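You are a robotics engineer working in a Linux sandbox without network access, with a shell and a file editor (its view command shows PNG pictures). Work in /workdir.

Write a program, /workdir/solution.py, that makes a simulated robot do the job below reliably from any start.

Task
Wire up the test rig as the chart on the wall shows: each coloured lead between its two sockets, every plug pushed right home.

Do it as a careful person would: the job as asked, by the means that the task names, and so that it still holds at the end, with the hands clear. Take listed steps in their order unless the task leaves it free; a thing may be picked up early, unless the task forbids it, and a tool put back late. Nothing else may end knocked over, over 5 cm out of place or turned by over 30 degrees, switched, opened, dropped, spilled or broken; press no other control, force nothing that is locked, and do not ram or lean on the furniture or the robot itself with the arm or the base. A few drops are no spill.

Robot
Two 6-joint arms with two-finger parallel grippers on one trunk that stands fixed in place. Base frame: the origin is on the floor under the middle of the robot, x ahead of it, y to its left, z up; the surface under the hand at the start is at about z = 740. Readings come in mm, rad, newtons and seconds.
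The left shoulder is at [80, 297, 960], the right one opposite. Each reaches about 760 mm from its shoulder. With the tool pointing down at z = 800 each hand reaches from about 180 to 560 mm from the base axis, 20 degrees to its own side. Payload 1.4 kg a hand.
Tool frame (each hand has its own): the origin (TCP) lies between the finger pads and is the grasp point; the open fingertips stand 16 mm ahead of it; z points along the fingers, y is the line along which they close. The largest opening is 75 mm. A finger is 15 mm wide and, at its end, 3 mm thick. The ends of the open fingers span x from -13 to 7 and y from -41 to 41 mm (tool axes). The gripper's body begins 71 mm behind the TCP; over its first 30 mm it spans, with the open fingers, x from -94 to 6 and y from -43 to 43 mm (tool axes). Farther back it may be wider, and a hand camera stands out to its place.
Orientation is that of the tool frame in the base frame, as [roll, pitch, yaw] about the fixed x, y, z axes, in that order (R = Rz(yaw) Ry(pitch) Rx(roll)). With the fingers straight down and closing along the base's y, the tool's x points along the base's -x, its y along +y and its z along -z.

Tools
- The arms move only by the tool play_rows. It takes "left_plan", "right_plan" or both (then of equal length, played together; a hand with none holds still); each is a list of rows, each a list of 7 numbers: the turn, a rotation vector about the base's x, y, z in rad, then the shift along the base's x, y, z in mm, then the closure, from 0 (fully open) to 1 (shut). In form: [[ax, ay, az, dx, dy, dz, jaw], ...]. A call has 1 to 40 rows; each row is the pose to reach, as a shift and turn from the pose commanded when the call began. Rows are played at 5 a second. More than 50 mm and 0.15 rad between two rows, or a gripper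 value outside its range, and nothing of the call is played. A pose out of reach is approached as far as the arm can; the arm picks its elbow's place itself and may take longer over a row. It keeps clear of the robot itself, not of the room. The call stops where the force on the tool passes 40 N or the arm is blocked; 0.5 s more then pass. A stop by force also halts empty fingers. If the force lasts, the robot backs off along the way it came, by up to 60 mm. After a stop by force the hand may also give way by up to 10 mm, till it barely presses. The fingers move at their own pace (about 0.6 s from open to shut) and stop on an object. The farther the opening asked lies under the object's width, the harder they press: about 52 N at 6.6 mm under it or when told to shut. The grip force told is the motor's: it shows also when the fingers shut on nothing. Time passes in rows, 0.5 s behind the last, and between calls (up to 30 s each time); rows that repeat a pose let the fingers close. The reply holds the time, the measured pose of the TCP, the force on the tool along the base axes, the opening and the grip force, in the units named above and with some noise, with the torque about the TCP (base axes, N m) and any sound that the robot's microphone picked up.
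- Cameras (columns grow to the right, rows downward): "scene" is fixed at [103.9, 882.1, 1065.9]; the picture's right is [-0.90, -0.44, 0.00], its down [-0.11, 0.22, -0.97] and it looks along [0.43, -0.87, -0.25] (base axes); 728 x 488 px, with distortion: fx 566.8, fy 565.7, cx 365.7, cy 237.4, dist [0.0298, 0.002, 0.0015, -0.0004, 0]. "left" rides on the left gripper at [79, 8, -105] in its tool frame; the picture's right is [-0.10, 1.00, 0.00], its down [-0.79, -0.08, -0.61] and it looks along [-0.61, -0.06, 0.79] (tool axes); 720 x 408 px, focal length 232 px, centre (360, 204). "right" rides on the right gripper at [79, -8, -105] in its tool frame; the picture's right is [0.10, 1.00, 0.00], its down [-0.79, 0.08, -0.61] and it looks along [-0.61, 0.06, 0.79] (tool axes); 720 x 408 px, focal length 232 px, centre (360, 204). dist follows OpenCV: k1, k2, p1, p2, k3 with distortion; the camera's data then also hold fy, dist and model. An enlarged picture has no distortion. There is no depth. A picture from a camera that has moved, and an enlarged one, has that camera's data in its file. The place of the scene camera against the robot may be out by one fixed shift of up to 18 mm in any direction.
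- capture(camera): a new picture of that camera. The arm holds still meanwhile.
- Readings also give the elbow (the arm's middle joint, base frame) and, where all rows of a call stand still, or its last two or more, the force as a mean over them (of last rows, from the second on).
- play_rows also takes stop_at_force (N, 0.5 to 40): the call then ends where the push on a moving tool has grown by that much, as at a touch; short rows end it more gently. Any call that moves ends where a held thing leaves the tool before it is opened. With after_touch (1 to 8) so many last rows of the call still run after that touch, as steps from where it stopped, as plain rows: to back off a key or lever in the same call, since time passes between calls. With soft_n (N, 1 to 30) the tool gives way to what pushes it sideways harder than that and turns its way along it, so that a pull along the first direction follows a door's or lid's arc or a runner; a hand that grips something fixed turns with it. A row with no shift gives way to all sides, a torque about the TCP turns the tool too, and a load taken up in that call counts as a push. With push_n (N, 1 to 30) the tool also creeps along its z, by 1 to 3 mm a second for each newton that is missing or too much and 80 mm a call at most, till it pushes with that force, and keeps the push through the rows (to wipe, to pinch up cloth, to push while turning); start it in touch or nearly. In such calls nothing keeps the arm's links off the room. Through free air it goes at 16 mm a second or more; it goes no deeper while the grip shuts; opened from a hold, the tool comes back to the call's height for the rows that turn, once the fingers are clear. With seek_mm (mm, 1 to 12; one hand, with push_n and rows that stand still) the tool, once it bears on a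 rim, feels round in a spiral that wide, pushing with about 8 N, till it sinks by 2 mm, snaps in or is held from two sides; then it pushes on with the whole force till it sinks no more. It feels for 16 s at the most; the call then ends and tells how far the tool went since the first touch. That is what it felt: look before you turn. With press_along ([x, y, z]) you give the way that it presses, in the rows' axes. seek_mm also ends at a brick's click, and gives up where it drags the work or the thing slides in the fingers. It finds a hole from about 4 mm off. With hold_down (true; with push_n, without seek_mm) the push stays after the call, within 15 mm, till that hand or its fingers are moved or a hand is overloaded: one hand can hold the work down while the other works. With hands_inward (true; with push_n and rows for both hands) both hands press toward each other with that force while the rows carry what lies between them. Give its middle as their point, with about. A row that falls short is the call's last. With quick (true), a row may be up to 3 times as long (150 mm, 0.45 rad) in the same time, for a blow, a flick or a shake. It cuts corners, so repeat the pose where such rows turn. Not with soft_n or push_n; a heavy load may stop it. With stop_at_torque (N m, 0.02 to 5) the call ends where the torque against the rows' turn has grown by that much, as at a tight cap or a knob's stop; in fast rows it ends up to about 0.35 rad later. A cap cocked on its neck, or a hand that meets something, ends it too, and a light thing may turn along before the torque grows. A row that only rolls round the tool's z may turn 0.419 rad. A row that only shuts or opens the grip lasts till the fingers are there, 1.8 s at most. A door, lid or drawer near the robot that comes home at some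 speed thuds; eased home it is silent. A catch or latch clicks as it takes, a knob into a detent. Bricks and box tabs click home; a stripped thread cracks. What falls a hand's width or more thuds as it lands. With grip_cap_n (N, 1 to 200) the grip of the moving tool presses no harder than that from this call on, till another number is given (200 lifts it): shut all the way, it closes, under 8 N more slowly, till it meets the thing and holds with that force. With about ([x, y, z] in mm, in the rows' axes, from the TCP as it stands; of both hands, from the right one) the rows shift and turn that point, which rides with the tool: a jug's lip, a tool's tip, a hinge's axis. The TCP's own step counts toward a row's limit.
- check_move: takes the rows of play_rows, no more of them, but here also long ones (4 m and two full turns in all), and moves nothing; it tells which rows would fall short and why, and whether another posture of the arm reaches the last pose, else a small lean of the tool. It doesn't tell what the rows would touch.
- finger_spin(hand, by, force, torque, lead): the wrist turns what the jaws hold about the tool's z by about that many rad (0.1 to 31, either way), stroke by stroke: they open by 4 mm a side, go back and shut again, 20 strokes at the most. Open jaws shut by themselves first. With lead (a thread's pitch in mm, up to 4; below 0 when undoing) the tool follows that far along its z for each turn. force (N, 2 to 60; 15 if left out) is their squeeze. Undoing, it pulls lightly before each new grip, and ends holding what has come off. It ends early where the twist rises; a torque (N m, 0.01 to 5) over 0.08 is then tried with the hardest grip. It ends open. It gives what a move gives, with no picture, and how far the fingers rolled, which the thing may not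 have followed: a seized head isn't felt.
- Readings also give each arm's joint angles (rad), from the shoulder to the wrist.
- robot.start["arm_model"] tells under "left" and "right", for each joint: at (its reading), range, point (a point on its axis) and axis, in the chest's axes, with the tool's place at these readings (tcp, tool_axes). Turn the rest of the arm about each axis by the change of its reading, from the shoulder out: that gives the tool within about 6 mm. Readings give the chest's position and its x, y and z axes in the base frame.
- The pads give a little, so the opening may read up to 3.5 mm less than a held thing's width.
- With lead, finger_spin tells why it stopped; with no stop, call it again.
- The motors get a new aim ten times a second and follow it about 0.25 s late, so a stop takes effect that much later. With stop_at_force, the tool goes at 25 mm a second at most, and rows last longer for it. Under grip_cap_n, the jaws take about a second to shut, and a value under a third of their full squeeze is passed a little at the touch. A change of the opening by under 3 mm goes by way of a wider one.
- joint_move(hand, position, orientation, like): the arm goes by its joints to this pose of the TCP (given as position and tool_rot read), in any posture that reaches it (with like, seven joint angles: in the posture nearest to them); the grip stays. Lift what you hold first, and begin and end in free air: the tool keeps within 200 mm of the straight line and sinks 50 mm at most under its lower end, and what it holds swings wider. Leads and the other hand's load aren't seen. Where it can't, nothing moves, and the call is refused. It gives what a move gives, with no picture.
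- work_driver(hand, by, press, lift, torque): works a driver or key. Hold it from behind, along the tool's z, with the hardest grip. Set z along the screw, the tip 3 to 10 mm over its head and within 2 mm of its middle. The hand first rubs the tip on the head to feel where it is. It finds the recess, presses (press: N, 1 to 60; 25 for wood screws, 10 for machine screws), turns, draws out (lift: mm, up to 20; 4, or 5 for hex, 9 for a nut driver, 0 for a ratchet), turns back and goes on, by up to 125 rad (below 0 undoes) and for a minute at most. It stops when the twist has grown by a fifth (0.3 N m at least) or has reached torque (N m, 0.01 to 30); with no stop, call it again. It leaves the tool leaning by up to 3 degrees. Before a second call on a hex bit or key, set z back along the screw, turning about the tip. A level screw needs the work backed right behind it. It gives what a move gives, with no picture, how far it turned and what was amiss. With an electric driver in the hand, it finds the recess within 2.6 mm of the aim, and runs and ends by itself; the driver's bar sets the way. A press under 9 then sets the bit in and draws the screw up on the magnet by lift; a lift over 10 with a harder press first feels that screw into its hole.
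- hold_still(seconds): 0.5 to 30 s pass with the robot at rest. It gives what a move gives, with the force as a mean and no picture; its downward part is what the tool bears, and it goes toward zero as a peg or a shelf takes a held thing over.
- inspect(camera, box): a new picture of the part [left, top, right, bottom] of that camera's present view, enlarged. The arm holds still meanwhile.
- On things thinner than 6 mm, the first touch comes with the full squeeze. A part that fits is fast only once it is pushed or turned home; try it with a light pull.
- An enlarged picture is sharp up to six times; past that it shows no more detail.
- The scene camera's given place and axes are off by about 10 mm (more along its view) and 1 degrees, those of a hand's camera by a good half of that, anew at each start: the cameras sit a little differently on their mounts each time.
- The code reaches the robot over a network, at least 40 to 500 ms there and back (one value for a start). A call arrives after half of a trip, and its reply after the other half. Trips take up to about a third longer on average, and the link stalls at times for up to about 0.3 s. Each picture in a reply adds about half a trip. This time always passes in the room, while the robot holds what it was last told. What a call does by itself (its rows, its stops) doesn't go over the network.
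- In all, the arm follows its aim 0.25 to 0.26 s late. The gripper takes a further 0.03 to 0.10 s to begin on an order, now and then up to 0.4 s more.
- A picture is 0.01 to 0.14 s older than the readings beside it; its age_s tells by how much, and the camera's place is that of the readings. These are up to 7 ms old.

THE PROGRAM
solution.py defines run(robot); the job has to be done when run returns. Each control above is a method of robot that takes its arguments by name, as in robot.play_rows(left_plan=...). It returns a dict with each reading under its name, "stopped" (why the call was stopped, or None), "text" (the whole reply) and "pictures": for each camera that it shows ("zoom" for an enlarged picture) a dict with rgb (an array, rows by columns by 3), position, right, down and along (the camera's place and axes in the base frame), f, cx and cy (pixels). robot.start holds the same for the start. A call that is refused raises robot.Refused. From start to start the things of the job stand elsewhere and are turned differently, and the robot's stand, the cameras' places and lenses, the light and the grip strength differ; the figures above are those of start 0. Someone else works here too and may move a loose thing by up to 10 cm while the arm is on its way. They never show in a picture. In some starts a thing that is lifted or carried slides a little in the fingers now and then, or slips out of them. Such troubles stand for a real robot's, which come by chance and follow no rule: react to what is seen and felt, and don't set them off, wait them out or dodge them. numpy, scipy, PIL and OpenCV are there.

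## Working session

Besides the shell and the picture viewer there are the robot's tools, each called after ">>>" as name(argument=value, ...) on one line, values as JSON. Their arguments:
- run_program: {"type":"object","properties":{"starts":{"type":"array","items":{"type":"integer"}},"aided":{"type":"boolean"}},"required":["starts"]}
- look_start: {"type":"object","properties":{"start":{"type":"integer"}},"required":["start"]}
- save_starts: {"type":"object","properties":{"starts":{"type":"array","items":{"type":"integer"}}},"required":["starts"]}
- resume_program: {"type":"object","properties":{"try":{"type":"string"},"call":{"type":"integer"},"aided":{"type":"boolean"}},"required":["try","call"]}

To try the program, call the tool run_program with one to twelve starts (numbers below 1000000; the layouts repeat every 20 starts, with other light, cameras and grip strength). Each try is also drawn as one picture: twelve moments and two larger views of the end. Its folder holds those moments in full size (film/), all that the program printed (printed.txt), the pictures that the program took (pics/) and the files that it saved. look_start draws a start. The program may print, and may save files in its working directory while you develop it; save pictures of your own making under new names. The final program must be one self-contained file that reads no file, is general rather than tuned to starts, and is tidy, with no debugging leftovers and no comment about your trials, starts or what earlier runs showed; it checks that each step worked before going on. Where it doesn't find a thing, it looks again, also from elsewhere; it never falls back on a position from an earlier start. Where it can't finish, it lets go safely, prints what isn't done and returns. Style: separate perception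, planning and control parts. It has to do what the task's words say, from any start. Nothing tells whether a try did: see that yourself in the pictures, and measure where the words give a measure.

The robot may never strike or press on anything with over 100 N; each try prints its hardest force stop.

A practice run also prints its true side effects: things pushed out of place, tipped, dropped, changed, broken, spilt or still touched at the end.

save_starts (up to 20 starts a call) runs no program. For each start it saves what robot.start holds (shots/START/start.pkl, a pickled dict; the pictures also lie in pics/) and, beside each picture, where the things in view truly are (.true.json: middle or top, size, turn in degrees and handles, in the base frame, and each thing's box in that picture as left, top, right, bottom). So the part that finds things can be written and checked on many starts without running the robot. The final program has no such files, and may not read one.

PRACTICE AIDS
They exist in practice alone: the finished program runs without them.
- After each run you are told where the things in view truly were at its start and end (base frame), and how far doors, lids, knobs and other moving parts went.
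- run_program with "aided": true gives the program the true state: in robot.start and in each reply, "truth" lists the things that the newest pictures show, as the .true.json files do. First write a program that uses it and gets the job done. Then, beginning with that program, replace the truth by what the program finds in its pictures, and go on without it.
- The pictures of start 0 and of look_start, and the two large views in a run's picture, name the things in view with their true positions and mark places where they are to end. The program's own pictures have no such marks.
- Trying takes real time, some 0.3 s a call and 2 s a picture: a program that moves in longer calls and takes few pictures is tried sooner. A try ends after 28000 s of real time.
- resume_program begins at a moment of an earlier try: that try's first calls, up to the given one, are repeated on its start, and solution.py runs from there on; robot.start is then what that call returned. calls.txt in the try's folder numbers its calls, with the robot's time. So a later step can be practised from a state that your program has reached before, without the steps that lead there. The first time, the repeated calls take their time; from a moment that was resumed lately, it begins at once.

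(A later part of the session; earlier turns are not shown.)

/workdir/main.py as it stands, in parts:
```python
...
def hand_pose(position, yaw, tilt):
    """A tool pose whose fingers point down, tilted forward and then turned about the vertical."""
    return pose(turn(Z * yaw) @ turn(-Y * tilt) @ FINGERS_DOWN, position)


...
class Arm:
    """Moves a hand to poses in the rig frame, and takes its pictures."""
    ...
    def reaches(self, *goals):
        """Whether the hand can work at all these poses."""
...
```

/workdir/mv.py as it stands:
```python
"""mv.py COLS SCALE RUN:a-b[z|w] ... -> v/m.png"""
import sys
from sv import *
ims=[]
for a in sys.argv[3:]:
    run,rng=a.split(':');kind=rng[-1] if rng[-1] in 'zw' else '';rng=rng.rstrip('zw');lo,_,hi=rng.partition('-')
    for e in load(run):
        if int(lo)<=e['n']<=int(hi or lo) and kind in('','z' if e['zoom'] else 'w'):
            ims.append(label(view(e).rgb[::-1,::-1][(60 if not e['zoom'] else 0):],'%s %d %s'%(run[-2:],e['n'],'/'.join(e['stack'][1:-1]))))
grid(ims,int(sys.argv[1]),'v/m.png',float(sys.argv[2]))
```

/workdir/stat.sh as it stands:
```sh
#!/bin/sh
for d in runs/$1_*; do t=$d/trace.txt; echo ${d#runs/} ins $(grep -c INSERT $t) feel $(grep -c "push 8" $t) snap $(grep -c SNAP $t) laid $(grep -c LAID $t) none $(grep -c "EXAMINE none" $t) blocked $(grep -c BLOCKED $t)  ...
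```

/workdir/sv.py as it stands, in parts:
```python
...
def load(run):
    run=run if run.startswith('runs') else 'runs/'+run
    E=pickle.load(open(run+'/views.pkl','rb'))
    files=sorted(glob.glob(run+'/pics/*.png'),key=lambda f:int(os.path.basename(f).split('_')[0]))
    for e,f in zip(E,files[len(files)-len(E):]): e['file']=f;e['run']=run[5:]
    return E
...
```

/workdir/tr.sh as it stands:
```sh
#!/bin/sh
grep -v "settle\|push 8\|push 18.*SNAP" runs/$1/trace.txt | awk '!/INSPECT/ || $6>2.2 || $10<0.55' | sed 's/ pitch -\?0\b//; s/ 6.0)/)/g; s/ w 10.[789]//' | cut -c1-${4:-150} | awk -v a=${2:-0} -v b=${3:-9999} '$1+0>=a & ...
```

>>> run_program(starts=[77,79,91,97,99,89])

```text
start 77: the program ran to its end; ended at 1070 s after 604 calls; force stops 0; side effects: none; picture: runs/021_start77/film.png
truly, at the start (base frame, mm): green test lead middle [271.0, 380.0, 742.0]; green test plug middle [383.0, 381.0, 746.0], turned -100.0 degrees; green test plug middle [376.0, 340.0, 746.0], turned -100.0 degrees; red test lead middle [273.0, 255.0, 742.0]; red test plug middle [381.0, 286.0, 746.0], turned -85.0 degrees; red test plug middle [384.0, 244.0, 746.0], turned -85.0 degrees; white test lead middle [298.0, 162.0, 742.0]; white test plug middle [400.0, 207.0, 746.0], turned -73.0 degrees; white test plug middle [410.0, 168.0, 746.0], turned -78.0 degrees; black test lead middle [261.0, 82.0, 754.0]; black test plug middle [363.0, 111.0, 746.0], turned -179.0 degrees; black test plug middle [372.0, 85.0, 746.0], turned 156.0 degrees; orange test lead middle [312.0, 56.0, 743.0]; orange test plug middle [423.0, 52.0, 746.0], turned -103.0 degrees; orange test plug middle [415.0, 11.0, 746.0], turned -106.0 degrees; yellow test lead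 middle [258.0, -65.0, 742.0]
truly, at the end (base frame, mm): green test lead middle [404.0, 90.0, 766.0]; green test plug middle [486.0, -8.0, 782.0], turned -90.0 degrees; green test plug middle [486.0, 188.0, 782.0], turned -90.0 degrees; red test lead middle [384.0, 332.0, 763.0]; red test plug middle [486.0, 410.0, 782.0], turned -90.0 degrees; red test plug middle [486.0, 252.0, 782.0], turned -90.0 degrees; white test lead middle [387.0, -149.0, 764.0]; white test plug middle [486.0, -196.0, 782.0], turned -90.0 degrees; white test plug middle [486.0, -102.0, 782.0], turned -90.0 degrees; black test lead middle [394.0, 311.0, 770.0]; black test plug middle [486.0, 284.0, 782.0], turned 106.0 degrees; black test plug middle [486.0, 378.0, 782.0], turned -89.0 degrees; orange test lead middle [389.0, 31.0, 763.0]; orange test plug middle [486.0, 124.0, 782.0], turned -89.0 degrees; orange test plug middle [486.0, -70.0, 782.0], turned -90.0 degrees; yellow test lead middle [391.0, 89.0, 770.0]
All leads are wired.

start 79: the program ran to its end; ended at 2365 s after 1101 calls; force stops 0; side effects: lift blue lead b is still touched; picture: runs/021_start79/film.png
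truly, at the start (base frame, mm): green test lead middle [315.0, 310.0, 744.0]; green test plug middle [385.0, 392.0, 746.0], turned -58.0 degrees; green test plug middle [418.0, 365.0, 746.0], turned -53.0 degrees; red test lead middle [327.0, 285.0, 745.0]; red test plug middle [429.0, 302.0, 746.0], turned -97.0 degrees; red test plug middle [444.0, 260.0, 746.0], turned -95.0 degrees; white test lead middle [311.0, 217.0, 742.0]; white test plug middle [423.0, 206.0, 746.0], turned -106.0 degrees; white test plug middle [411.0, 166.0, 746.0], turned -106.0 degrees; black test lead middle [335.0, 58.0, 743.0]; black test plug middle [435.0, 112.0, 746.0], turned -73.0 degrees; black test plug middle [444.0, 71.0, 746.0], turned -73.0 degrees; orange test lead middle [318.0, 6.0, 743.0]; orange test plug middle [424.0, 35.0, 746.0], turned -83.0 degrees; orange test plug middle [430.0, -5.0, 746.0], turned -87.0 degrees; yellow test lead middle [250.0, -110.0, 742.0]
truly, at the end (base frame, mm): green test lead middle [427.0, 133.0, 774.0]; green test plug middle [486.0, -7.0, 782.0], turned 89.0 degrees; green test plug middle [486.0, 188.0, 782.0], turned -90.0 degrees; red test lead middle [428.0, 284.0, 775.0]; red test plug middle [486.0, 410.0, 782.0], turned -89.0 degrees; red test plug middle [485.0, 252.0, 782.0], turned -89.0 degrees; white test lead middle [387.0, -149.0, 764.0]; white test plug middle [486.0, -196.0, 782.0], turned -90.0 degrees; white test plug middle [486.0, -102.0, 782.0], turned -89.0 degrees; black test lead middle [445.0, 261.0, 778.0]; black test plug middle [486.0, 284.0, 782.0], turned -89.0 degrees; black test plug middle [486.0, 377.0, 782.0], turned -88.0 degrees; orange test lead middle [432.0, 66.0, 764.0]; orange test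 plug middle [486.0, 124.0, 782.0], turned -90.0 degrees; orange test plug middle [486.0, -70.0, 782.0], turned -91.0 degrees; yellow test lead middle [393.0, 90.0, 764.0]
the white plug swerves off its way
the left arm was stopped on its way
something holds the left hand back
the fingers missed the orange plug
the fingers missed the orange plug
no loose orange plug is to be seen
something holds the left hand back
something holds the left hand back
something holds the right hand back
something holds the right hand back
e * run_up for share in (0.7, 1, 1, 1, 0.8, 0.6, 0.4, 0.25, 0.1, 0)])
    ~~~~~~~~~~~^^^^^^^^^^^^^^^^^^^^^^^^^^^^^^^^^^^^^^^^^^^^^^^^^^^^^^^^^^^^^^^^^^^^^^^^^^^^^^^^^
  File "/workdir/main.py", line 1380, in follow
    if not self.play(aims + aims[-1:], opening):
           ~~~~~~~~~^^^^^^^^^^^^^^^^^^^^^^^^^^^
  File "/workdir/dev.py", line 23, in g
    if after: after(r,*a,**k)
              ~~~~~^^^^^^^^^^
  File "/workdir/dev.py", line 33, in played
    if d.robot.n>d.limit: raise RuntimeError('call limit')
                          ^^^^^^^^^^^^^^^^^^^^^^^^^^^^^^^^
RuntimeError: call limit

start 91: the program ran to its end; ended at 1157 s after 579 calls; force stops 0; side effects: none; picture: runs/021_start91/film.png
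truly, at the start (base frame, mm): green test lead middle [344.0, 405.0, 742.0]; green test plug middle [456.0, 393.0, 746.0], turned -107.0 degrees; green test plug middle [444.0, 353.0, 746.0], turned -107.0 degrees; red test lead middle [310.0, 243.0, 742.0]; red test plug middle [422.0, 241.0, 746.0], turned -102.0 degrees; red test plug middle [414.0, 200.0, 746.0], turned -102.0 degrees; white test lead middle [282.0, 115.0, 742.0]; white test plug middle [388.0, 151.0, 746.0], turned -82.0 degrees; white test plug middle [394.0, 109.0, 746.0], turned -82.0 degrees; black test lead middle [339.0, 55.0, 742.0]; black test plug middle [450.0, 68.0, 746.0], turned -94.0 degrees; black test plug middle [447.0, 26.0, 746.0], turned -94.0 degrees; orange test lead middle [265.0, 15.0, 742.0]; orange test plug middle [376.0, 3.0, 746.0], turned -107.0 degrees; orange test plug middle [364.0, -38.0, 746.0], turned -107.0 degrees; yellow test lead middle [316.0, -108.0, 742.0]
truly, at the end (base frame, mm): green test lead middle [397.0, 43.0, 767.0]; green test plug middle [486.0, -58.0, 782.0], turned -91.0 degrees; green test plug middle [486.0, 138.0, 782.0], turned -90.0 degrees; red test lead middle [384.0, 282.0, 763.0]; red test plug middle [486.0, 360.0, 782.0], turned -90.0 degrees; red test plug middle [486.0, 202.0, 782.0], turned -91.0 degrees; white test lead middle [387.0, -199.0, 763.0]; white test plug middle [486.0, -246.0, 782.0], turned -90.0 degrees; white test plug middle [486.0, -152.0, 782.0], turned -90.0 degrees; black test lead middle [387.0, 278.0, 765.0]; black test plug middle [486.0, 234.0, 782.0], turned -90.0 degrees; black test plug middle [486.0, 328.0, 782.0], turned -90.0 degrees; orange test lead middle [390.0, -22.0, 762.0]; orange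 test plug middle [486.0, 74.0, 782.0], turned -91.0 degrees; orange test plug middle [486.0, -120.0, 782.0], turned -90.0 degrees; yellow test lead middle [394.0, 37.0, 767.0]
All leads are wired.

start 97: the program ran to its end; ended at 1206 s after 633 calls; force stops 1, the hardest at 40 N; side effects: none; picture: runs/021_start97/film.png
truly, at the start (base frame, mm): green test lead middle [271.0, 380.0, 742.0]; green test plug middle [383.0, 381.0, 746.0], turned -100.0 degrees; green test plug middle [376.0, 340.0, 746.0], turned -100.0 degrees; red test lead middle [273.0, 255.0, 742.0]; red test plug middle [381.0, 286.0, 746.0], turned -85.0 degrees; red test plug middle [384.0, 244.0, 746.0], turned -85.0 degrees; white test lead middle [298.0, 162.0, 742.0]; white test plug middle [400.0, 207.0, 746.0], turned -73.0 degrees; white test plug middle [410.0, 168.0, 746.0], turned -78.0 degrees; black test lead middle [261.0, 82.0, 754.0]; black test plug middle [363.0, 111.0, 746.0], turned -179.0 degrees; black test plug middle [372.0, 85.0, 746.0], turned 156.0 degrees; orange test lead middle [312.0, 56.0, 743.0]; orange test plug middle [423.0, 52.0, 746.0], turned -103.0 degrees; orange test plug middle [415.0, 11.0, 746.0], turned -106.0 degrees; yellow test lead middle [258.0, -65.0, 742.0]
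truly, at the end (base frame, mm): green test lead middle [396.0, 92.0, 768.0]; green test plug middle [486.0, -8.0, 782.0], turned -91.0 degrees; green test plug middle [486.0, 188.0, 782.0], turned -90.0 degrees; red test lead middle [385.0, 332.0, 763.0]; red test plug middle [486.0, 410.0, 782.0], turned -90.0 degrees; red test plug middle [486.0, 252.0, 782.0], turned -91.0 degrees; white test lead middle [387.0, -149.0, 764.0]; white test plug middle [486.0, -196.0, 782.0], turned -90.0 degrees; white test plug middle [486.0, -102.0, 782.0], turned -90.0 degrees; black test lead middle [395.0, 310.0, 770.0]; black test plug middle [486.0, 284.0, 782.0], turned -83.0 degrees; black test plug middle [486.0, 378.0, 782.0], turned -89.0 degrees; orange test lead middle [390.0, 31.0, 762.0]; orange test plug middle [486.0, 124.0, 782.0], turned -89.0 degrees; orange test plug middle [486.0, -70.0, 782.0], turned -90.0 degrees; yellow test lead middle [394.0, 87.0, 767.0]
the left arm was stopped on its way
All leads are wired.

start 99: the program ran to its end; ended at 2075 s after 1101 calls; force stops 0; side effects: none; picture: runs/021_start99/film.png
truly, at the start (base frame, mm): green test lead middle [315.0, 310.0, 744.0]; green test plug middle [385.0, 392.0, 746.0], turned -58.0 degrees; green test plug middle [418.0, 365.0, 746.0], turned -53.0 degrees; red test lead middle [327.0, 285.0, 745.0]; red test plug middle [429.0, 302.0, 746.0], turned -97.0 degrees; red test plug middle [444.0, 260.0, 746.0], turned -95.0 degrees; white test lead middle [311.0, 217.0, 742.0]; white test plug middle [423.0, 206.0, 746.0], turned -106.0 degrees; white test plug middle [411.0, 166.0, 746.0], turned -106.0 degrees; black test lead middle [335.0, 58.0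, 743.0]; black test plug middle [435.0, 112.0, 746.0], turned -73.0 degrees; black test plug middle [444.0, 71.0, 746.0], turned -73.0 degrees; orange test lead middle [318.0, 6.0, 743.0]; orange test plug middle [424.0, 35.0, 746.0], turned -83.0 degrees; orange test plug middle [430.0, -5.0, 746.0], turned -87.0 degrees; yellow test lead middle [250.0, -110.0, 742.0]
truly, at the end (base frame, mm): green test lead middle [415.0, 269.0, 780.0]; green test plug middle [386.0, 406.0, 748.0], turned -127.0 degrees; green test plug middle [486.0, 188.0, 782.0], turned -91.0 degrees; red test lead middle [425.0, 292.0, 769.0]; red test plug middle [486.0, 410.0, 782.0], turned 80.0 degrees; red test plug middle [485.0, 252.0, 782.0], turned -90.0 degrees; white test lead middle [387.0, -149.0, 764.0]; white test plug middle [486.0, -196.0, 782.0], turned -90.0 degrees; white test plug middle [486.0, -102.0, 782.0], turned -89.0 degrees; black test lead middle [426.0, 273.0, 769.0]; black test plug middle [486.0, 284.0, 782.0], turned -90.0 degrees; black test plug middle [485.0, 378.0, 782.0], turned -90.0 degrees; orange test lead middle [421.0, 83.0, 762.0]; orange test plug middle [435.0, 276.0, 750.0], turned -3.0 degrees; orange test plug middle [486.0, -70.0, 782.0], turned -91.0 degrees; yellow test lead middle [394.0, 90.0, 762.0]
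the left arm was stopped on its way
the fingers missed the orange plug
the fingers missed the orange plug
no loose orange plug is to be seen
something holds the left hand back
the left arm does not reach [-87. 236.  54.]
the left arm does not reach [-83. 237.  54.]
the left arm does not reach [-82. 235.  54.]
no arm can take the green plug
no arm can take the green plug
no arm can take the green plug
the left arm does not reach [-96. 220.  54.]
the fingers missed the orange plug

    self.follow(self.joint_path(eased_line([self.tool, *goals], pace)), **options)
    ~~~~~~~~~~~^^^^^^^^^^^^^^^^^^^^^^^^^^^^^^^^^^^^^^^^^^^^^^^^^^^^^^^^^^^^^^^^^^^
  File "/workdir/main.py", line 1380, in follow
    if not self.play(aims + aims[-1:], opening):
           ~~~~~~~~~^^^^^^^^^^^^^^^^^^^^^^^^^^^
  File "/workdir/dev.py", line 23, in g
    if after: after(r,*a,**k)
              ~~~~~^^^^^^^^^^
  File "/workdir/dev.py", line 33, in played
    if d.robot.n>d.limit: raise RuntimeError('call limit')
                          ^^^^^^^^^^^^^^^^^^^^^^^^^^^^^^^^
RuntimeError: call limit

start 89: the program ran to its end; ended at 1102 s after 576 calls; force stops 0; side effects: none; picture: runs/021_start89/film.png
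truly, at the start (base frame, mm): green test lead middle [293.0, 388.0, 742.0]; green test plug middle [405.0, 385.0, 746.0], turned -102.0 degrees; green test plug middle [396.0, 344.0, 746.0], turned -102.0 degrees; red test lead middle [280.0, 259.0, 742.0]; red test plug middle [384.0, 301.0, 746.0], turned -78.0 degrees; red test plug middle [392.0, 260.0, 746.0], turned -78.0 degrees; white test lead middle [294.0, 173.0, 742.0]; white test plug middle [398.0, 215.0, 746.0], turned -79.0 degrees; white test plug middle [406.0, 174.0, 746.0], turned -79.0 degrees; black test lead middle [340.0, 113.0, 742.0]; black test plug middle [451.0, 117.0, 746.0], turned -99.0 degrees; black test plug middle [445.0, 75.0, 746.0], turned -99.0 degrees; orange test lead middle [264.0, -13.0, 742.0]; orange test plug middle [359.0, 38.0, 746.0], turned -79.0 degrees; orange test plug middle [378.0, 2.0, 746.0], turned -75.0 degrees; yellow test lead middle [252.0, -61.0, 744.0]
truly, at the end (base frame, mm): green test lead middle [404.0, 91.0, 765.0]; green test plug middle [485.0, -8.0, 782.0], turned -91.0 degrees; green test plug middle [486.0, 188.0, 782.0], turned -90.0 degrees; red test lead middle [384.0, 331.0, 763.0]; red test plug middle [486.0, 410.0, 782.0], turned -90.0 degrees; red test plug middle [486.0, 252.0, 782.0], turned -90.0 degrees; white test lead middle [387.0, -148.0, 763.0]; white test plug middle [486.0, -196.0, 782.0], turned -90.0 degrees; white test plug middle [486.0, -102.0, 782.0], turned -90.0 degrees; black test lead middle [386.0, 330.0, 765.0]; black test plug middle [486.0, 284.0, 782.0], turned -90.0 degrees; black test plug middle [486.0, 378.0, 782.0], turned -90.0 degrees; orange test lead middle [390.0, 27.0, 762.0]; orange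 test plug middle [486.0, 124.0, 782.0], turned -90.0 degrees; orange test plug middle [486.0, -70.0, 782.0], turned -90.0 degrees; yellow test lead middle [391.0, 90.0, 769.0]
All leads are wired.
```

```bash
cd /workdir; ./stat.sh 021; python3 - <<'E'
import cv2,numpy as np
a=cv2.imread('shots/19/pics/000_left.png');b=cv2.imread('shots/19/pics/000_right.png')
print(a.shape)
A=cv2.resize(a[::-1,::-1][180:,150:650],None,fx=3,fy=3,interpolation=cv2.INTER_CUBIC)
B=cv2.resize(b[::-1,::-1][180:,0:500],None,fx=3,fy=3,interpolation=cv2.INTER_CUBIC)
cv2.imwrite('v/m.png',np.vstack([A,B]))
E
```

```text
021_start77 ins 14 feel 19 snap 14 laid 6 none 1 blocked 0 pinch 0 trouble 0 maxgap 0.2 minq 0.68 minshare 0.82 604 1070s END real 1580
021_start79 ins 18 feel 38 snap 13 laid 12 none 6 blocked 6 pinch 0 trouble 9 maxgap minq minshare 0.68 1101 2365s END real 3732
021_start89 ins 14 feel 17 snap 14 laid 6 none 1 blocked 0 pinch 0 trouble 0 maxgap 0.8 minq 0.66 minshare 0.95 576 1102s END real 1583
021_start91 ins 14 feel 15 snap 14 laid 6 none 0 blocked 0 pinch 0 trouble 0 maxgap 0.5 minq 0.71 minshare 0.78 579 1157s END real 1598
021_start97 ins 14 feel 16 snap 14 laid 6 none 1 blocked 1 pinch 0 trouble 2 maxgap 1.0 minq 0.68 minshare 0.78 633 1206s END real 1693
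021_start99 ins 13 feel 16 snap 12 laid 7 none 10 blocked 13 pinch 0 trouble 11 maxgap 1.8 minq 0.70 minshare 0.78 1101 2075s END real 2907
(408, 720, 3)
```

View /workdir/v/m.png

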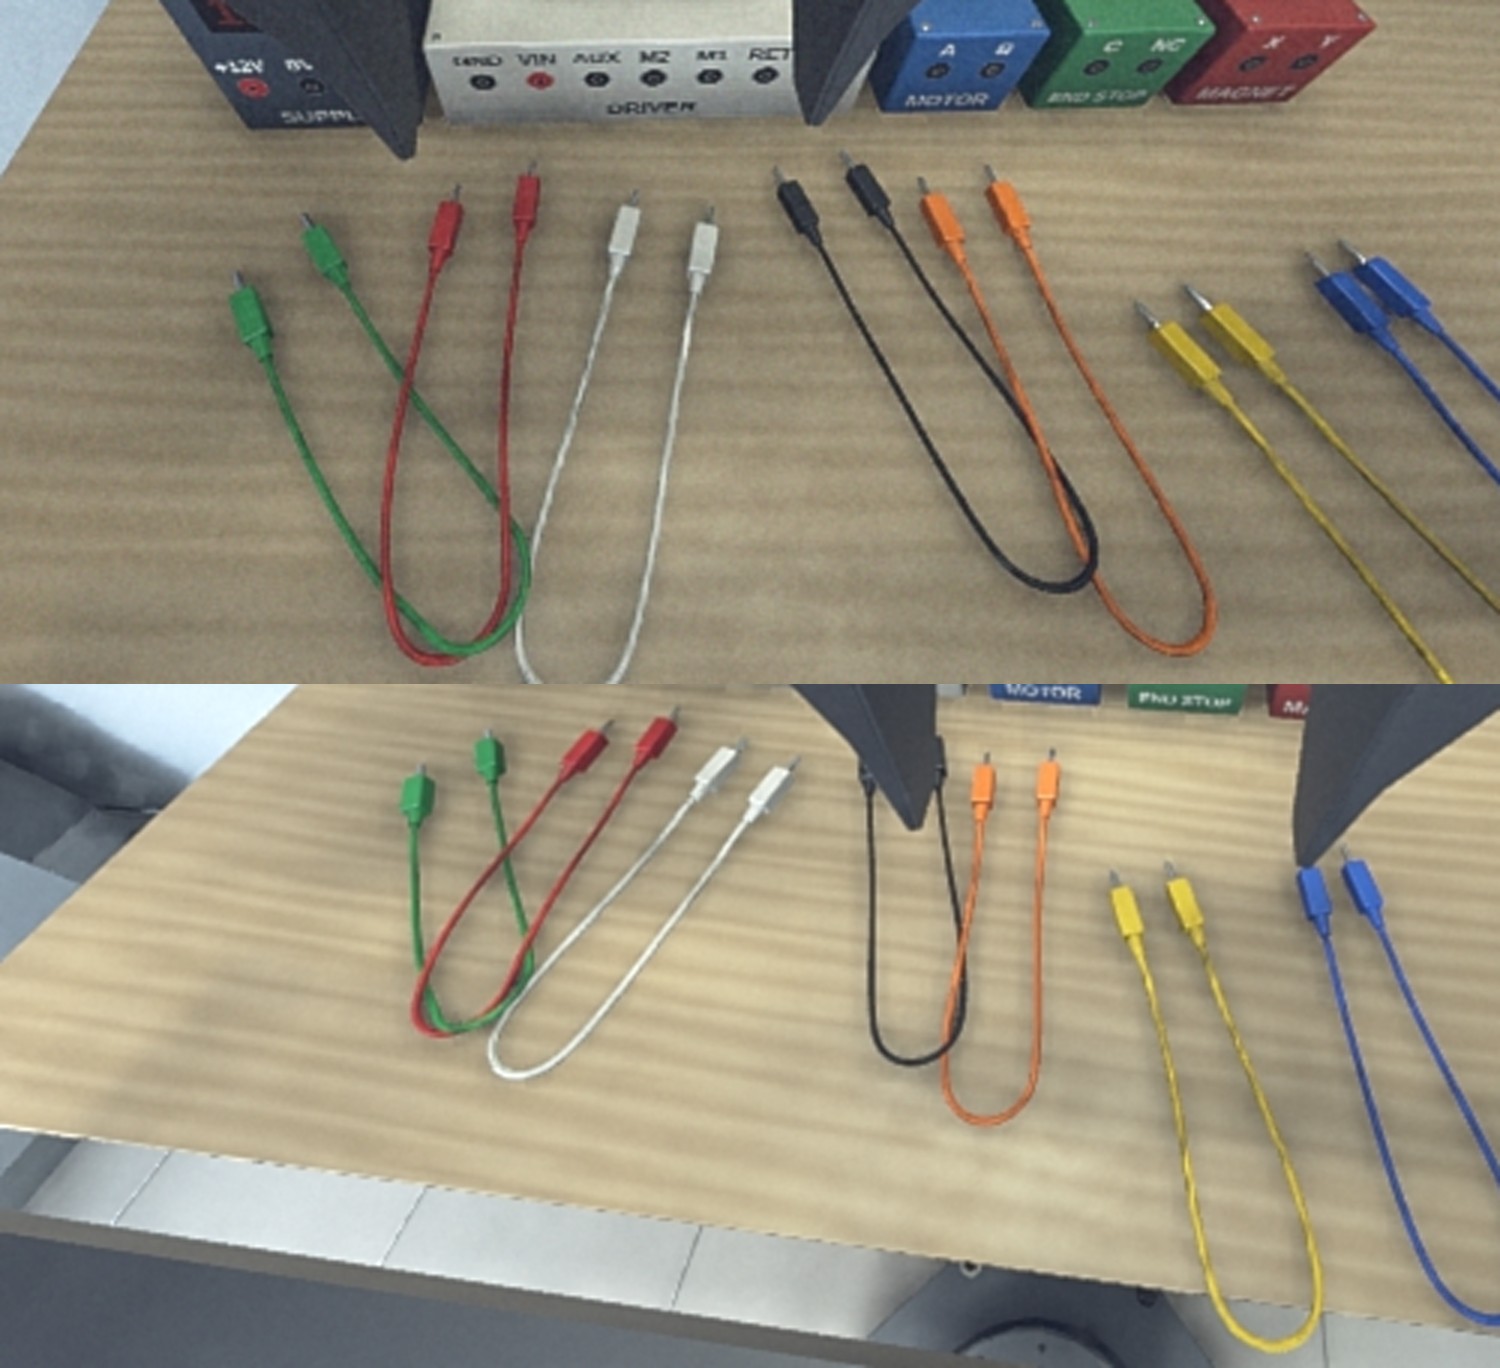

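```bash
cd /workdir && ./tr.sh 021_start99 30 760 112 | grep -v "^left_\|^right_\|INSERT\|STRADDLE" | head -70
```

```text
31 60s PLAN 15.2 {'yellow': -435, 'blue': -510}white {'green': 275}red black orange green yellow blue {'gre': [1
45 89s PICK right blue (-122 -375) yaw 15 share 0.95 held [-0.2 -0.  -0.2] aside 1.0 hand -2.1 end -2.4
51 100s  LAID (-100 -531) yaw -25
66 124s PICK right blue (-118 -347) yaw 38 share 0.98 held [ 0.6 -0.4 -0.1] aside 0.0 hand -1.4 end -1.7
72 136s  LAID (-100 -489) yaw -25
86 157s PICK right yellow (-143 -278) yaw 22 share 0.98 held [-0.7  0.4 -0.1] aside 0.0 hand 0.4 end 0.3
92 169s  LAID (-80 -456) yaw -25
107 193s PICK right yellow (-144 -249) yaw 53 share 0.98 held [-0.  1. -0.] w 10.6 aside -0.5 hand -0.7 end -0.9
113 206s  LAID (-100 -414) yaw -25
129 234s PICK left white (-89 -21) yaw -16 share 0.96 held [0.4 0.1 0. ] aside -1.0 hand 0.7 end 0.4
154 283s PICK right white (-79 -24) yaw 68 share 0.97 held [-4.1  2.6 -0.8] aside -0.5 hand -1.0 end -0.0
168 313s PLAN 5.6 {'green': 275}red black orange yellow blue green {'gre': [176, 202], 'red': [72, 114], 'bla': 
180 332s PICK left green (-116 203) yaw 31 share 0.97 held [1.1 0.2 0.2] aside -0.5 hand 0.8 end 1.1
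186 342s  LAID (-100 296) yaw 25
201 366s PICK left green (-60 179) yaw 27 share 0.98 held [ 0.2  1.3 -0.1] aside 0.0 hand -0.9 end -0.8
207 376s  LAID (-100 254) yaw 0
222 399s PICK left red (-58 106) yaw -17 share 0.95 held [ 0.1  1.  -0.3] aside -1.0 hand 3.0 end -2.4
245 438s PICK left red (-64 88) yaw -30 share 0.98 held [-0.8  0.8 -0.6] aside -1.0 hand -1.2 end -2.9
259 464s PLAN 3.8 black orange green yellow blue {'gre': [274, 290], 'bla': [-116, -78], 'ora': [-192, -152], 'y
273 488s PICK left black (-65 -77) yaw 17 share 0.95 held [ 0.8 -0.4  0. ] aside 0.0 hand 3.1 end 0.1
311 560s PICK left black (-50 -123) yaw -24 share 0.89 held [6.9 1.  1.1] w 10.6 aside 0.0 hand 1.6 end 0.9
324 586s PLAN 3.6 orange green yellow blue {'gre': [274, 290], 'ora': [-82, 200], 'yel': [-412, -448], 'blu': [-
336 605s PICK left orange (-87 -83) yaw -61 share 1.00 held [ 0.4  1.1 -0.2] aside 0.0 hand 1.1 end 0.7
349 631s EXAMINE none orange (-46 200) yaw 23 ['(-78 56) yaw 90 pitch 0']
361 650s PICK left orange (-82 99 26.6) yaw 89 pitch -8 share 0.78 held [ 2.   2.4 -0.4] w 10.6 aside -3.0 hand 
362 653s STOP ['next_lead', 'insert'] stopped in row 14 (left hand): the held thing left the tool; the commanded
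362 653s TROUBLE the left arm was stopped on its way
385 688s BLOCKED orange (-57 78 34.8) yaw 73 pitch 2 share 0.53 w 0.0 aside -3.0 hand 1.3 end 1.0
407 726s BLOCKED orange (-64 79 30.9) yaw 78 pitch 5 share 0.46 w 0.0 aside 3.0 hand -3.8 end -4.2
419 752s EXAMINE none orange (-62 112) yaw 75 []
431 778s EXAMINE none orange (-62 112) yaw 75 []
443 803s EXAMINE none orange (-62 112) yaw 75 []
472 863s EXAMINE none orange (-14 -306) yaw -158 ['(-70 -188) yaw -68 pitch 0']
475 872s EXAMINE none orange (-70 -188) yaw -68 []
517 968s EXAMINE none orange (-20 -226) yaw -15 []
559 1065s TROUBLE no loose orange plug is to be seen
561 1068s PLAN 3.5 green yellow blue {'gre': [276, 288], 'yel': [-412, -448], 'blu': [-488, -526]}
573 1089s PICK left green (-73 274) yaw 58 share 0.99 held [ 0.5 -0.2 -0.2] aside -0.5 hand 0.7 end 1.3
597 1136s   locate FAILED ['straddle', 'look']
599 1140s PICK left green (-101 267 8.1) yaw 104 pitch -8 share 1.00 held [ 2.3 -0.2  0.3] aside 1.5 hand -0.9 e
624 1201s TROUBLE something holds the left hand back
631 1215s  LAID (-101 267) yaw 104
642 1237s   locate FAILED ['straddle', 'look']
648 1246s BLOCKED green (-89 239) yaw 125 share 0.71 w 15.5 aside 2.0 hand -2.3 end -3.3
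648 1246s TROUBLE the left arm does not reach [-87. 236.  54.]
659 1269s   locate FAILED ['straddle', 'look']
665 1278s BLOCKED green (-85 240) yaw 122 share 0.73 w 15.8 aside 2.0 hand -2.3 end -1.7
665 1278s TROUBLE the left arm does not reach [-83. 237.  54.]
675 1299s   locate FAILED ['straddle', 'look']
681 1308s BLOCKED green (-85 238) yaw 121 share 0.74 w 15.5 aside 1.5 hand -1.2 end -1.3
681 1308s TROUBLE the left arm does not reach [-82. 235.  54.]
691 1328s   locate FAILED ['straddle', 'look']
697 1338s BLOCKED green (-84 238) yaw 121 share 0.77 w 15.5 aside 2.0 hand -1.0 end -1.0
708 1362s DRAWN green (-84 238) yaw 121
725 1391s BLOCKED green (-91 230) yaw 128 share 0.74 w 15.5 aside 0.5 hand -0.5 end -0.1
736 1409s DRAWN green (-91 230) yaw 128
746 1428s   locate FAILED ['straddle', 'look']
752 1438s BLOCKED green (-104 221) yaw 137 share 0.75 w 15.8 aside 1.5 hand -1.4 end -1.9
752 1438s TROUBLE no arm can take the green plug
```

```bash
cd /workdir && ./tr.sh 021_start79 30 1100 100 | grep -v "^left_\|^right_\|STRADDLE" | sed 's/held.*//; s/seen dz.*//' | awk '$1+0>300' | head -80
```

```text
301 627s PLAN 3.1 black orange yellow blue green {'gre': [268, 256], 'bla': [-118, -76], 'ora': [-19
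314 651s PICK left black (-64 -78) yaw 17 share 0.94 
318 658s  INSERT 3 roll 0 
353 728s BLOCKED black (-49 -124) yaw -25 share 0.92 w 16.2 aside -0.5 hand 0.4 end -0.7
360 743s STOP ['next_lead', 'draw_out'] stopped in row 7 (left hand): the 
360 743s TROUBLE the left arm was stopped on its way
378 774s PICK left black (-34 -73) yaw -9 share 0.78 
382 781s  INSERT 1 roll -0 
396 815s PLAN 3.0 orange green yellow blue {'gre': [268, 256], 'ora': [-42, 38], 'yel': [-412, -448]
410 844s PICK left orange (-121 -43) yaw -59 share 1.00 
414 851s  INSERT 12 roll 0 
455 941s BLOCKED orange (-55 80 12.4) yaw 61 pitch -27 share 0.66 w 16.2 aside -2.5 hand 5.1 end -3.
466 961s DRAWN orange (-55 80 12.4) yaw 61 pitch -27
482 998s TROUBLE something holds the left hand back
514 1060s BLOCKED orange (-61 77 19.4) yaw 58 pitch -17 share 0.66 w 0.0 aside -3.0 hand 2.7 end -2.
551 1140s BLOCKED orange (-56 76 12.2) yaw 56 pitch -11 share 0.85 w 15.7 aside 4.0 hand -4.2 end -6
561 1159s DRAWN orange (-56 76 12.2) yaw 56 pitch -11
577 1187s BLOCKED orange (-50 55 15.9) yaw 48 pitch -1 share 0.70 w 0.0 aside -0.5 hand 1.5 end 0.6
589 1214s EXAMINE none orange (-50 64) yaw 45 []
618 1281s EXAMINE none orange (-12 -304) yaw 0 []
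653 1355s TROUBLE no loose orange plug is to be seen
667 1379s PICK left orange (-53 59 9.7) yaw 49 pitch -5 share 0.68 
671 1386s  INSERT 8 roll 0 
678 1407s TROUBLE something holds the left hand back
685 1421s  LAID (-53 59) yaw 49
697 1443s PICK left orange (-53 47 11.1) yaw 61 pitch -21 share 0.99 
701 1451s  INSERT 8 roll 1 
710 1471s PLAN 3.0 green yellow blue {'gre': [268, 260], 'yel': [-412, -450], 'blu': [-490, -526]}
724 1500s PICK left green (-93 254) yaw 70 share 0.99 
728 1508s  INSERT 6 roll 1 
745 1544s   locate FAILED ['straddle', 'look']
748 1551s PICK left green (-111 263) yaw 102 share 1.00 
752 1560s  INSERT 11 roll 1 
812 1724s TROUBLE something holds the left hand back
819 1739s  LAID (-111 263) yaw 102
821 1744s EXAMINE none green (-111 263) yaw 102 ['(-94 198) yaw 135 pitch 0']
831 1764s   locate FAILED ['straddle', 'look']
837 1775s BLOCKED green (-97 200 12.3) yaw 136 pitch -27 share 0.95 w 15.7 aside 1.0 hand 1.3 end 1.
847 1799s DRAWN green (-97 200 12.3) yaw 136 pitch -27
849 1803s EXAMINE none green (-96 200) yaw 142 ['(-52 6) yaw 105 pitch 0']
851 1807s EXAMINE none green (-52 6) yaw 105 ['(-76 62) yaw 60 pitch 0']
857 1814s EXAMINE none green (-76 62) yaw 60 []
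871 1840s PICK left green (-135 175) yaw 159 share 0.82 
877 1853s  LAID (-120 -26) yaw 90
894 1896s PICK left green (-81 -46) yaw 60 share 0.97 
898 1904s  INSERT 11 roll 1 
908 1927s PLAN 1.6 yellow blue {'yel': [-412, -450], 'blu': [-490, -526]}
922 1955s PICK right yellow (-98 -409) yaw -19 share 1.00 
926 1962s  INSERT 10 roll -0 
948 2010s PICK right yellow (-96 -425) yaw -65 share 0.99 
952 2018s  INSERT 7 roll 20 
957 2034s  push 18 [ 6.4 -0.6  1.7] -> [ 8.  -0.2  1.6] 
958 2038s  push 24 [ 8.  -0.2  1.6] -> [ 8.7 -0.6  1.2] 
986 2112s TROUBLE something holds the right hand back
993 2127s  LAID (-96 -425) yaw -65
1006 2152s PICK right yellow (-92 -422) yaw -67 share 0.99 
1010 2160s  INSERT 7 roll 19 
1022 2196s  push 18 [ 6.  -0.4  2.3] -> [ 7.6 -0.4  1.8] w 11.0 
1023 2200s  push 24 [ 7.6 -0.4  1.8] -> [ 7.9 -0.1  1.9] w 11.0 
1028 2213s TROUBLE something holds the right hand back
1035 2228s  LAID (-92 -422) yaw -67
1047 2250s PICK right yellow (-93 -420 12.8) yaw -68 pitch -12 share 0.93 
1051 2258s  INSERT 7 roll 20 
1063 2287s PLAN 0.2 blue {'blu': [-488, -522]}
1075 2309s PICK right blue (-99 -485) yaw -23 share 0.97 
1079 2316s  INSERT 14 roll -0 
1097 2353s   locate FAILED ['straddle', 'look']
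1099 2357s PICK right blue (-102 -523) yaw -55 share 0.94 
```

```bash
cd /workdir && awk '($1+0>=128 && $1+0<=215) || ($1+0>=948 && $1+0<=1062)' runs/021_start79/trace.txt | grep -v "^left_\|^right_" | cut -c1-125
```

```text
132 267s   settle [1.7, 0.4]
136 272s PICK right blue (-122 -375 6.0) yaw 16 pitch 0 share 0.94 held [ 0.9 -0.  -0.1] w 10.7 aside 1.0 hand -1.1 end -0.2
142 285s  LAID (-100 -531 6.0) yaw -25 pitch 0
156 309s PICK right blue (-118 -348 6.0) yaw 38 pitch -0 share 0.97 held [ 1.7 -0.1  0.3] w 10.7 aside 1.0 hand -1.9 end -1.5
162 323s  LAID (-100 -489 6.0) yaw -25 pitch 0
173 344s   settle [1.6, 0.9]
177 350s PICK right yellow (-143 -278 6.0) yaw 22 pitch -0 share 0.98 held [0.8 0.3 0.1] w 10.7 aside 1.0 hand 0.5 end 0.4
183 363s  LAID (-80 -456 6.0) yaw -25 pitch 0
194 386s   settle [1.9, 1.2]
198 391s PICK right yellow (-143 -249 6.0) yaw 54 pitch -0 share 0.99 held [-2.4  2.1 -0.1] w 10.7 aside 0.0 hand -1.5 end -0
204 405s  LAID (-100 -414 6.0) yaw -25 pitch 0
948 2010s PICK right yellow (-96 -425 6.0) yaw -65 pitch -0 share 0.99 held [2.  0.5 0.5] w 10.7 aside -0.5 hand 0.8 end 0.2
952 2018s  INSERT 7 roll 20 seen dz 0.3 pitch 2
955 2028s   settle [3.7, 1.4, 0.4]
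956 2030s  push 8 [-3.8 -0.2  0. ] -> [ 6.4 -0.6  1.7] w 10.7 
957 2034s  push 18 [ 6.4 -0.6  1.7] -> [ 8.  -0.2  1.6] w 10.7 
958 2038s  push 24 [ 8.  -0.2  1.6] -> [ 8.7 -0.6  1.2] w 10.7 
961 2045s  push 8 [ 2.5 -0.1  1.6] -> [ 2.8 -0.4  1.8] w 10.7 
966 2059s   settle [2.8, 2.8, 2.8, 2.9]
967 2062s  push 8 [-2.   1.7  1. ] -> [0.2 0.  1. ] w 10.7 
970 2069s  push 8 [-3.   2.   1.1] -> [-0.2 -0.3  1.1] w 10.7 
975 2082s   settle [3.3, 3.2, 3.0, 3.4]
976 2085s  push 8 [-3.1  1.2  1.3] -> [-0.8 -0.9  1. ] w 10.7 
980 2095s   settle [9.8, 10.1, 0.6]
981 2098s  push 8 [-7.6 -1.8  3.4] -> [ 0.1 -1.1  1.7] w 10.7 
986 2112s TROUBLE something holds the right hand back
993 2127s  LAID (-96 -425 6.0) yaw -65 pitch 0
1002 2146s   settle [4.3, 4.3, 4.0, 3.9, 3.0, 0.4]
1006 2152s PICK right yellow (-92 -422 6.0) yaw -67 pitch -0 share 0.99 held [ 1.   0.  -0.2] w 11.0 aside -0.5 hand 1.8 end 
1010 2160s  INSERT 7 roll 19 seen dz 0.1 pitch 0
1014 2173s   settle [2.6, 2.3, 3.2, 0.1]
1015 2176s  push 8 [-4.1 -0.3 -0.1] -> [-0.2  0.1 -1.1] w 11.0 
1020 2189s   settle [0.8, 2.3, 2.2, 1.0]
1021 2192s  push 8 [-2.7 -0.2  2.9] -> [ 6.  -0.4  2.3] w 11.0 
1022 2196s  push 18 [ 6.  -0.4  2.3] -> [ 7.6 -0.4  1.8] w 11.0 
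1023 2200s  push 24 [ 7.6 -0.4  1.8] -> [ 7.9 -0.1  1.9] w 11.0 
1028 2213s TROUBLE something holds the right hand back
1035 2228s  LAID (-92 -422 6.0) yaw -67 pitch 0
1043 2245s   settle [3.1, 3.1, 3.0, 3.3, 0.7]
1047 2250s PICK right yellow (-93 -420 12.8) yaw -68 pitch -12 share 0.93 held [ 1.5 -0.7 -0.2] w 10.7 aside 2.0 hand -1.0 en
1051 2258s  INSERT 7 roll 20 seen dz -3.4 pitch 0
1055 2271s   settle [1.2, 1.2, 0.9, 1.6]
1056 2274s  push 8 [-3.4 -1.  -1.2] -> [ 5.2 -0.8  0.1] w 10.7 
1057 2278s  push 18 [ 5.2 -0.8  0.1] -> [10.3 -0.7  0.1] w 10.7 SNAP
```

```bash
cd /workdir && python3 mv.py 3 0.72 021_start99:259-260w 021_start99:298-300w 021_start99:324-327w 021_start99:345-352w 021_start99:366-372w 021_start99:561-563w 021_start99:585-588w 021_start99:603w && python3 -c "
from PIL import Image;print(Image.open('v/m.png').size)"
```

```text
(1555, 1002)
```

View /workdir/v/m.png

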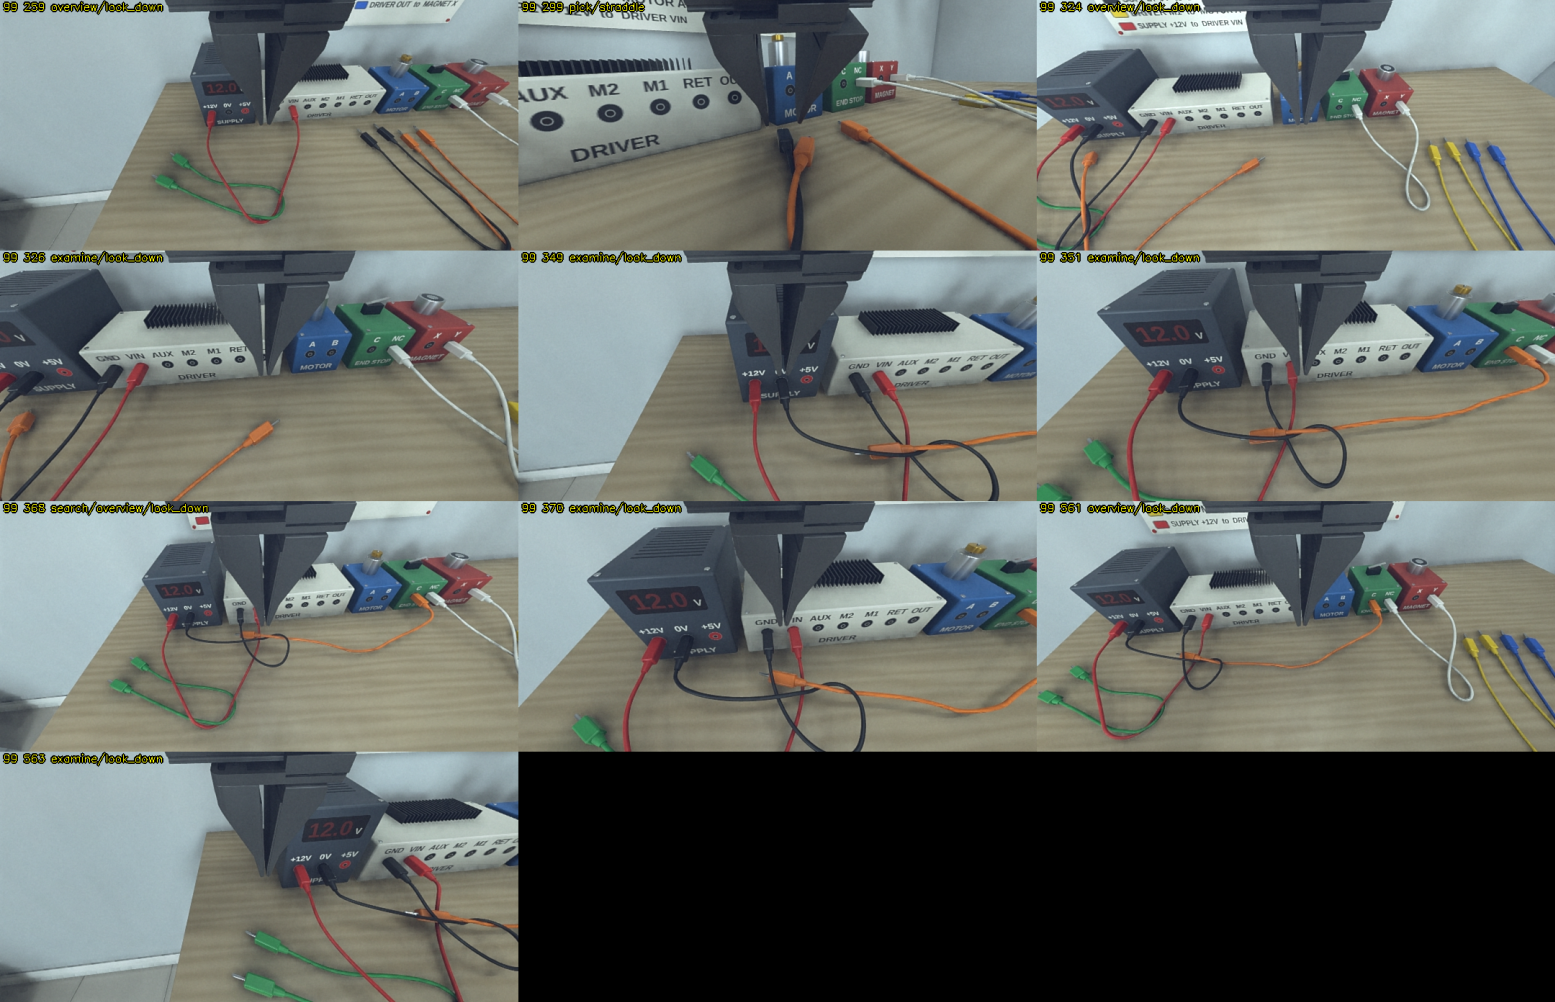

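```bash
cd /workdir && cat > t22.py <<'E'
from main import *
import pickle
st=pickle.load(open('shots/19/start.pkl','rb'))
class R: start=st
a=Arm(R,'left');a.calibration.state[:3]=500,0,740
for z in (400,480,540,600):
  for tilt in (40,55,70,85):
    print(z,tilt,' | '.join(''.join('#' if a.reaches(hand_pose((x,y,z),0,np.radians(tilt))) else '.' for y in range(500,-301,-50)) for x in (-60,-130,-200)))
for z in (200,280):
  for tilt in (25,40,55):
    print(z,tilt,' | '.join(''.join('#' if a.reaches(hand_pose((x,y,z),0,np.radians(tilt))) else '.' for y in range(500,-301,-50)) for x in (-130,-200,-260)))
E
python3 t22.py
```

```text
400 40 .#######......... | ##########....... | #########........
400 55 ###########...... | ###########...... | ############.....
400 70 ############..... | #############.... | #############....
400 85 ##############... | ##############... | ##############...
480 40 ................. | ................. | .................
480 55 .#######......... | #########........ | .#######.........
480 70 ###########...... | ###########...... | ###########......
480 85 #############.... | #############.... | #############....
540 40 ................. | ................. | .................
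540 55 ................. | ................. | .................
540 70 .#######......... | #########........ | #########........
540 85 ###########...... | ############..... | ############.....
600 40 ................. | ................. | .................
600 55 ................. | ................. | .................
600 70 ................. | ................. | .................
600 85 #########........ | ##########....... | ##########.......
200 25 ############..... | #############.... | ##############...
200 40 #############.... | ##############... | ##############...
200 55 ##############... | ##############... | ##############...
280 25 ###########...... | ############..... | ############.....
280 40 ############..... | #############.... | #############....
280 55 #############.... | ##############... | ##############...
```

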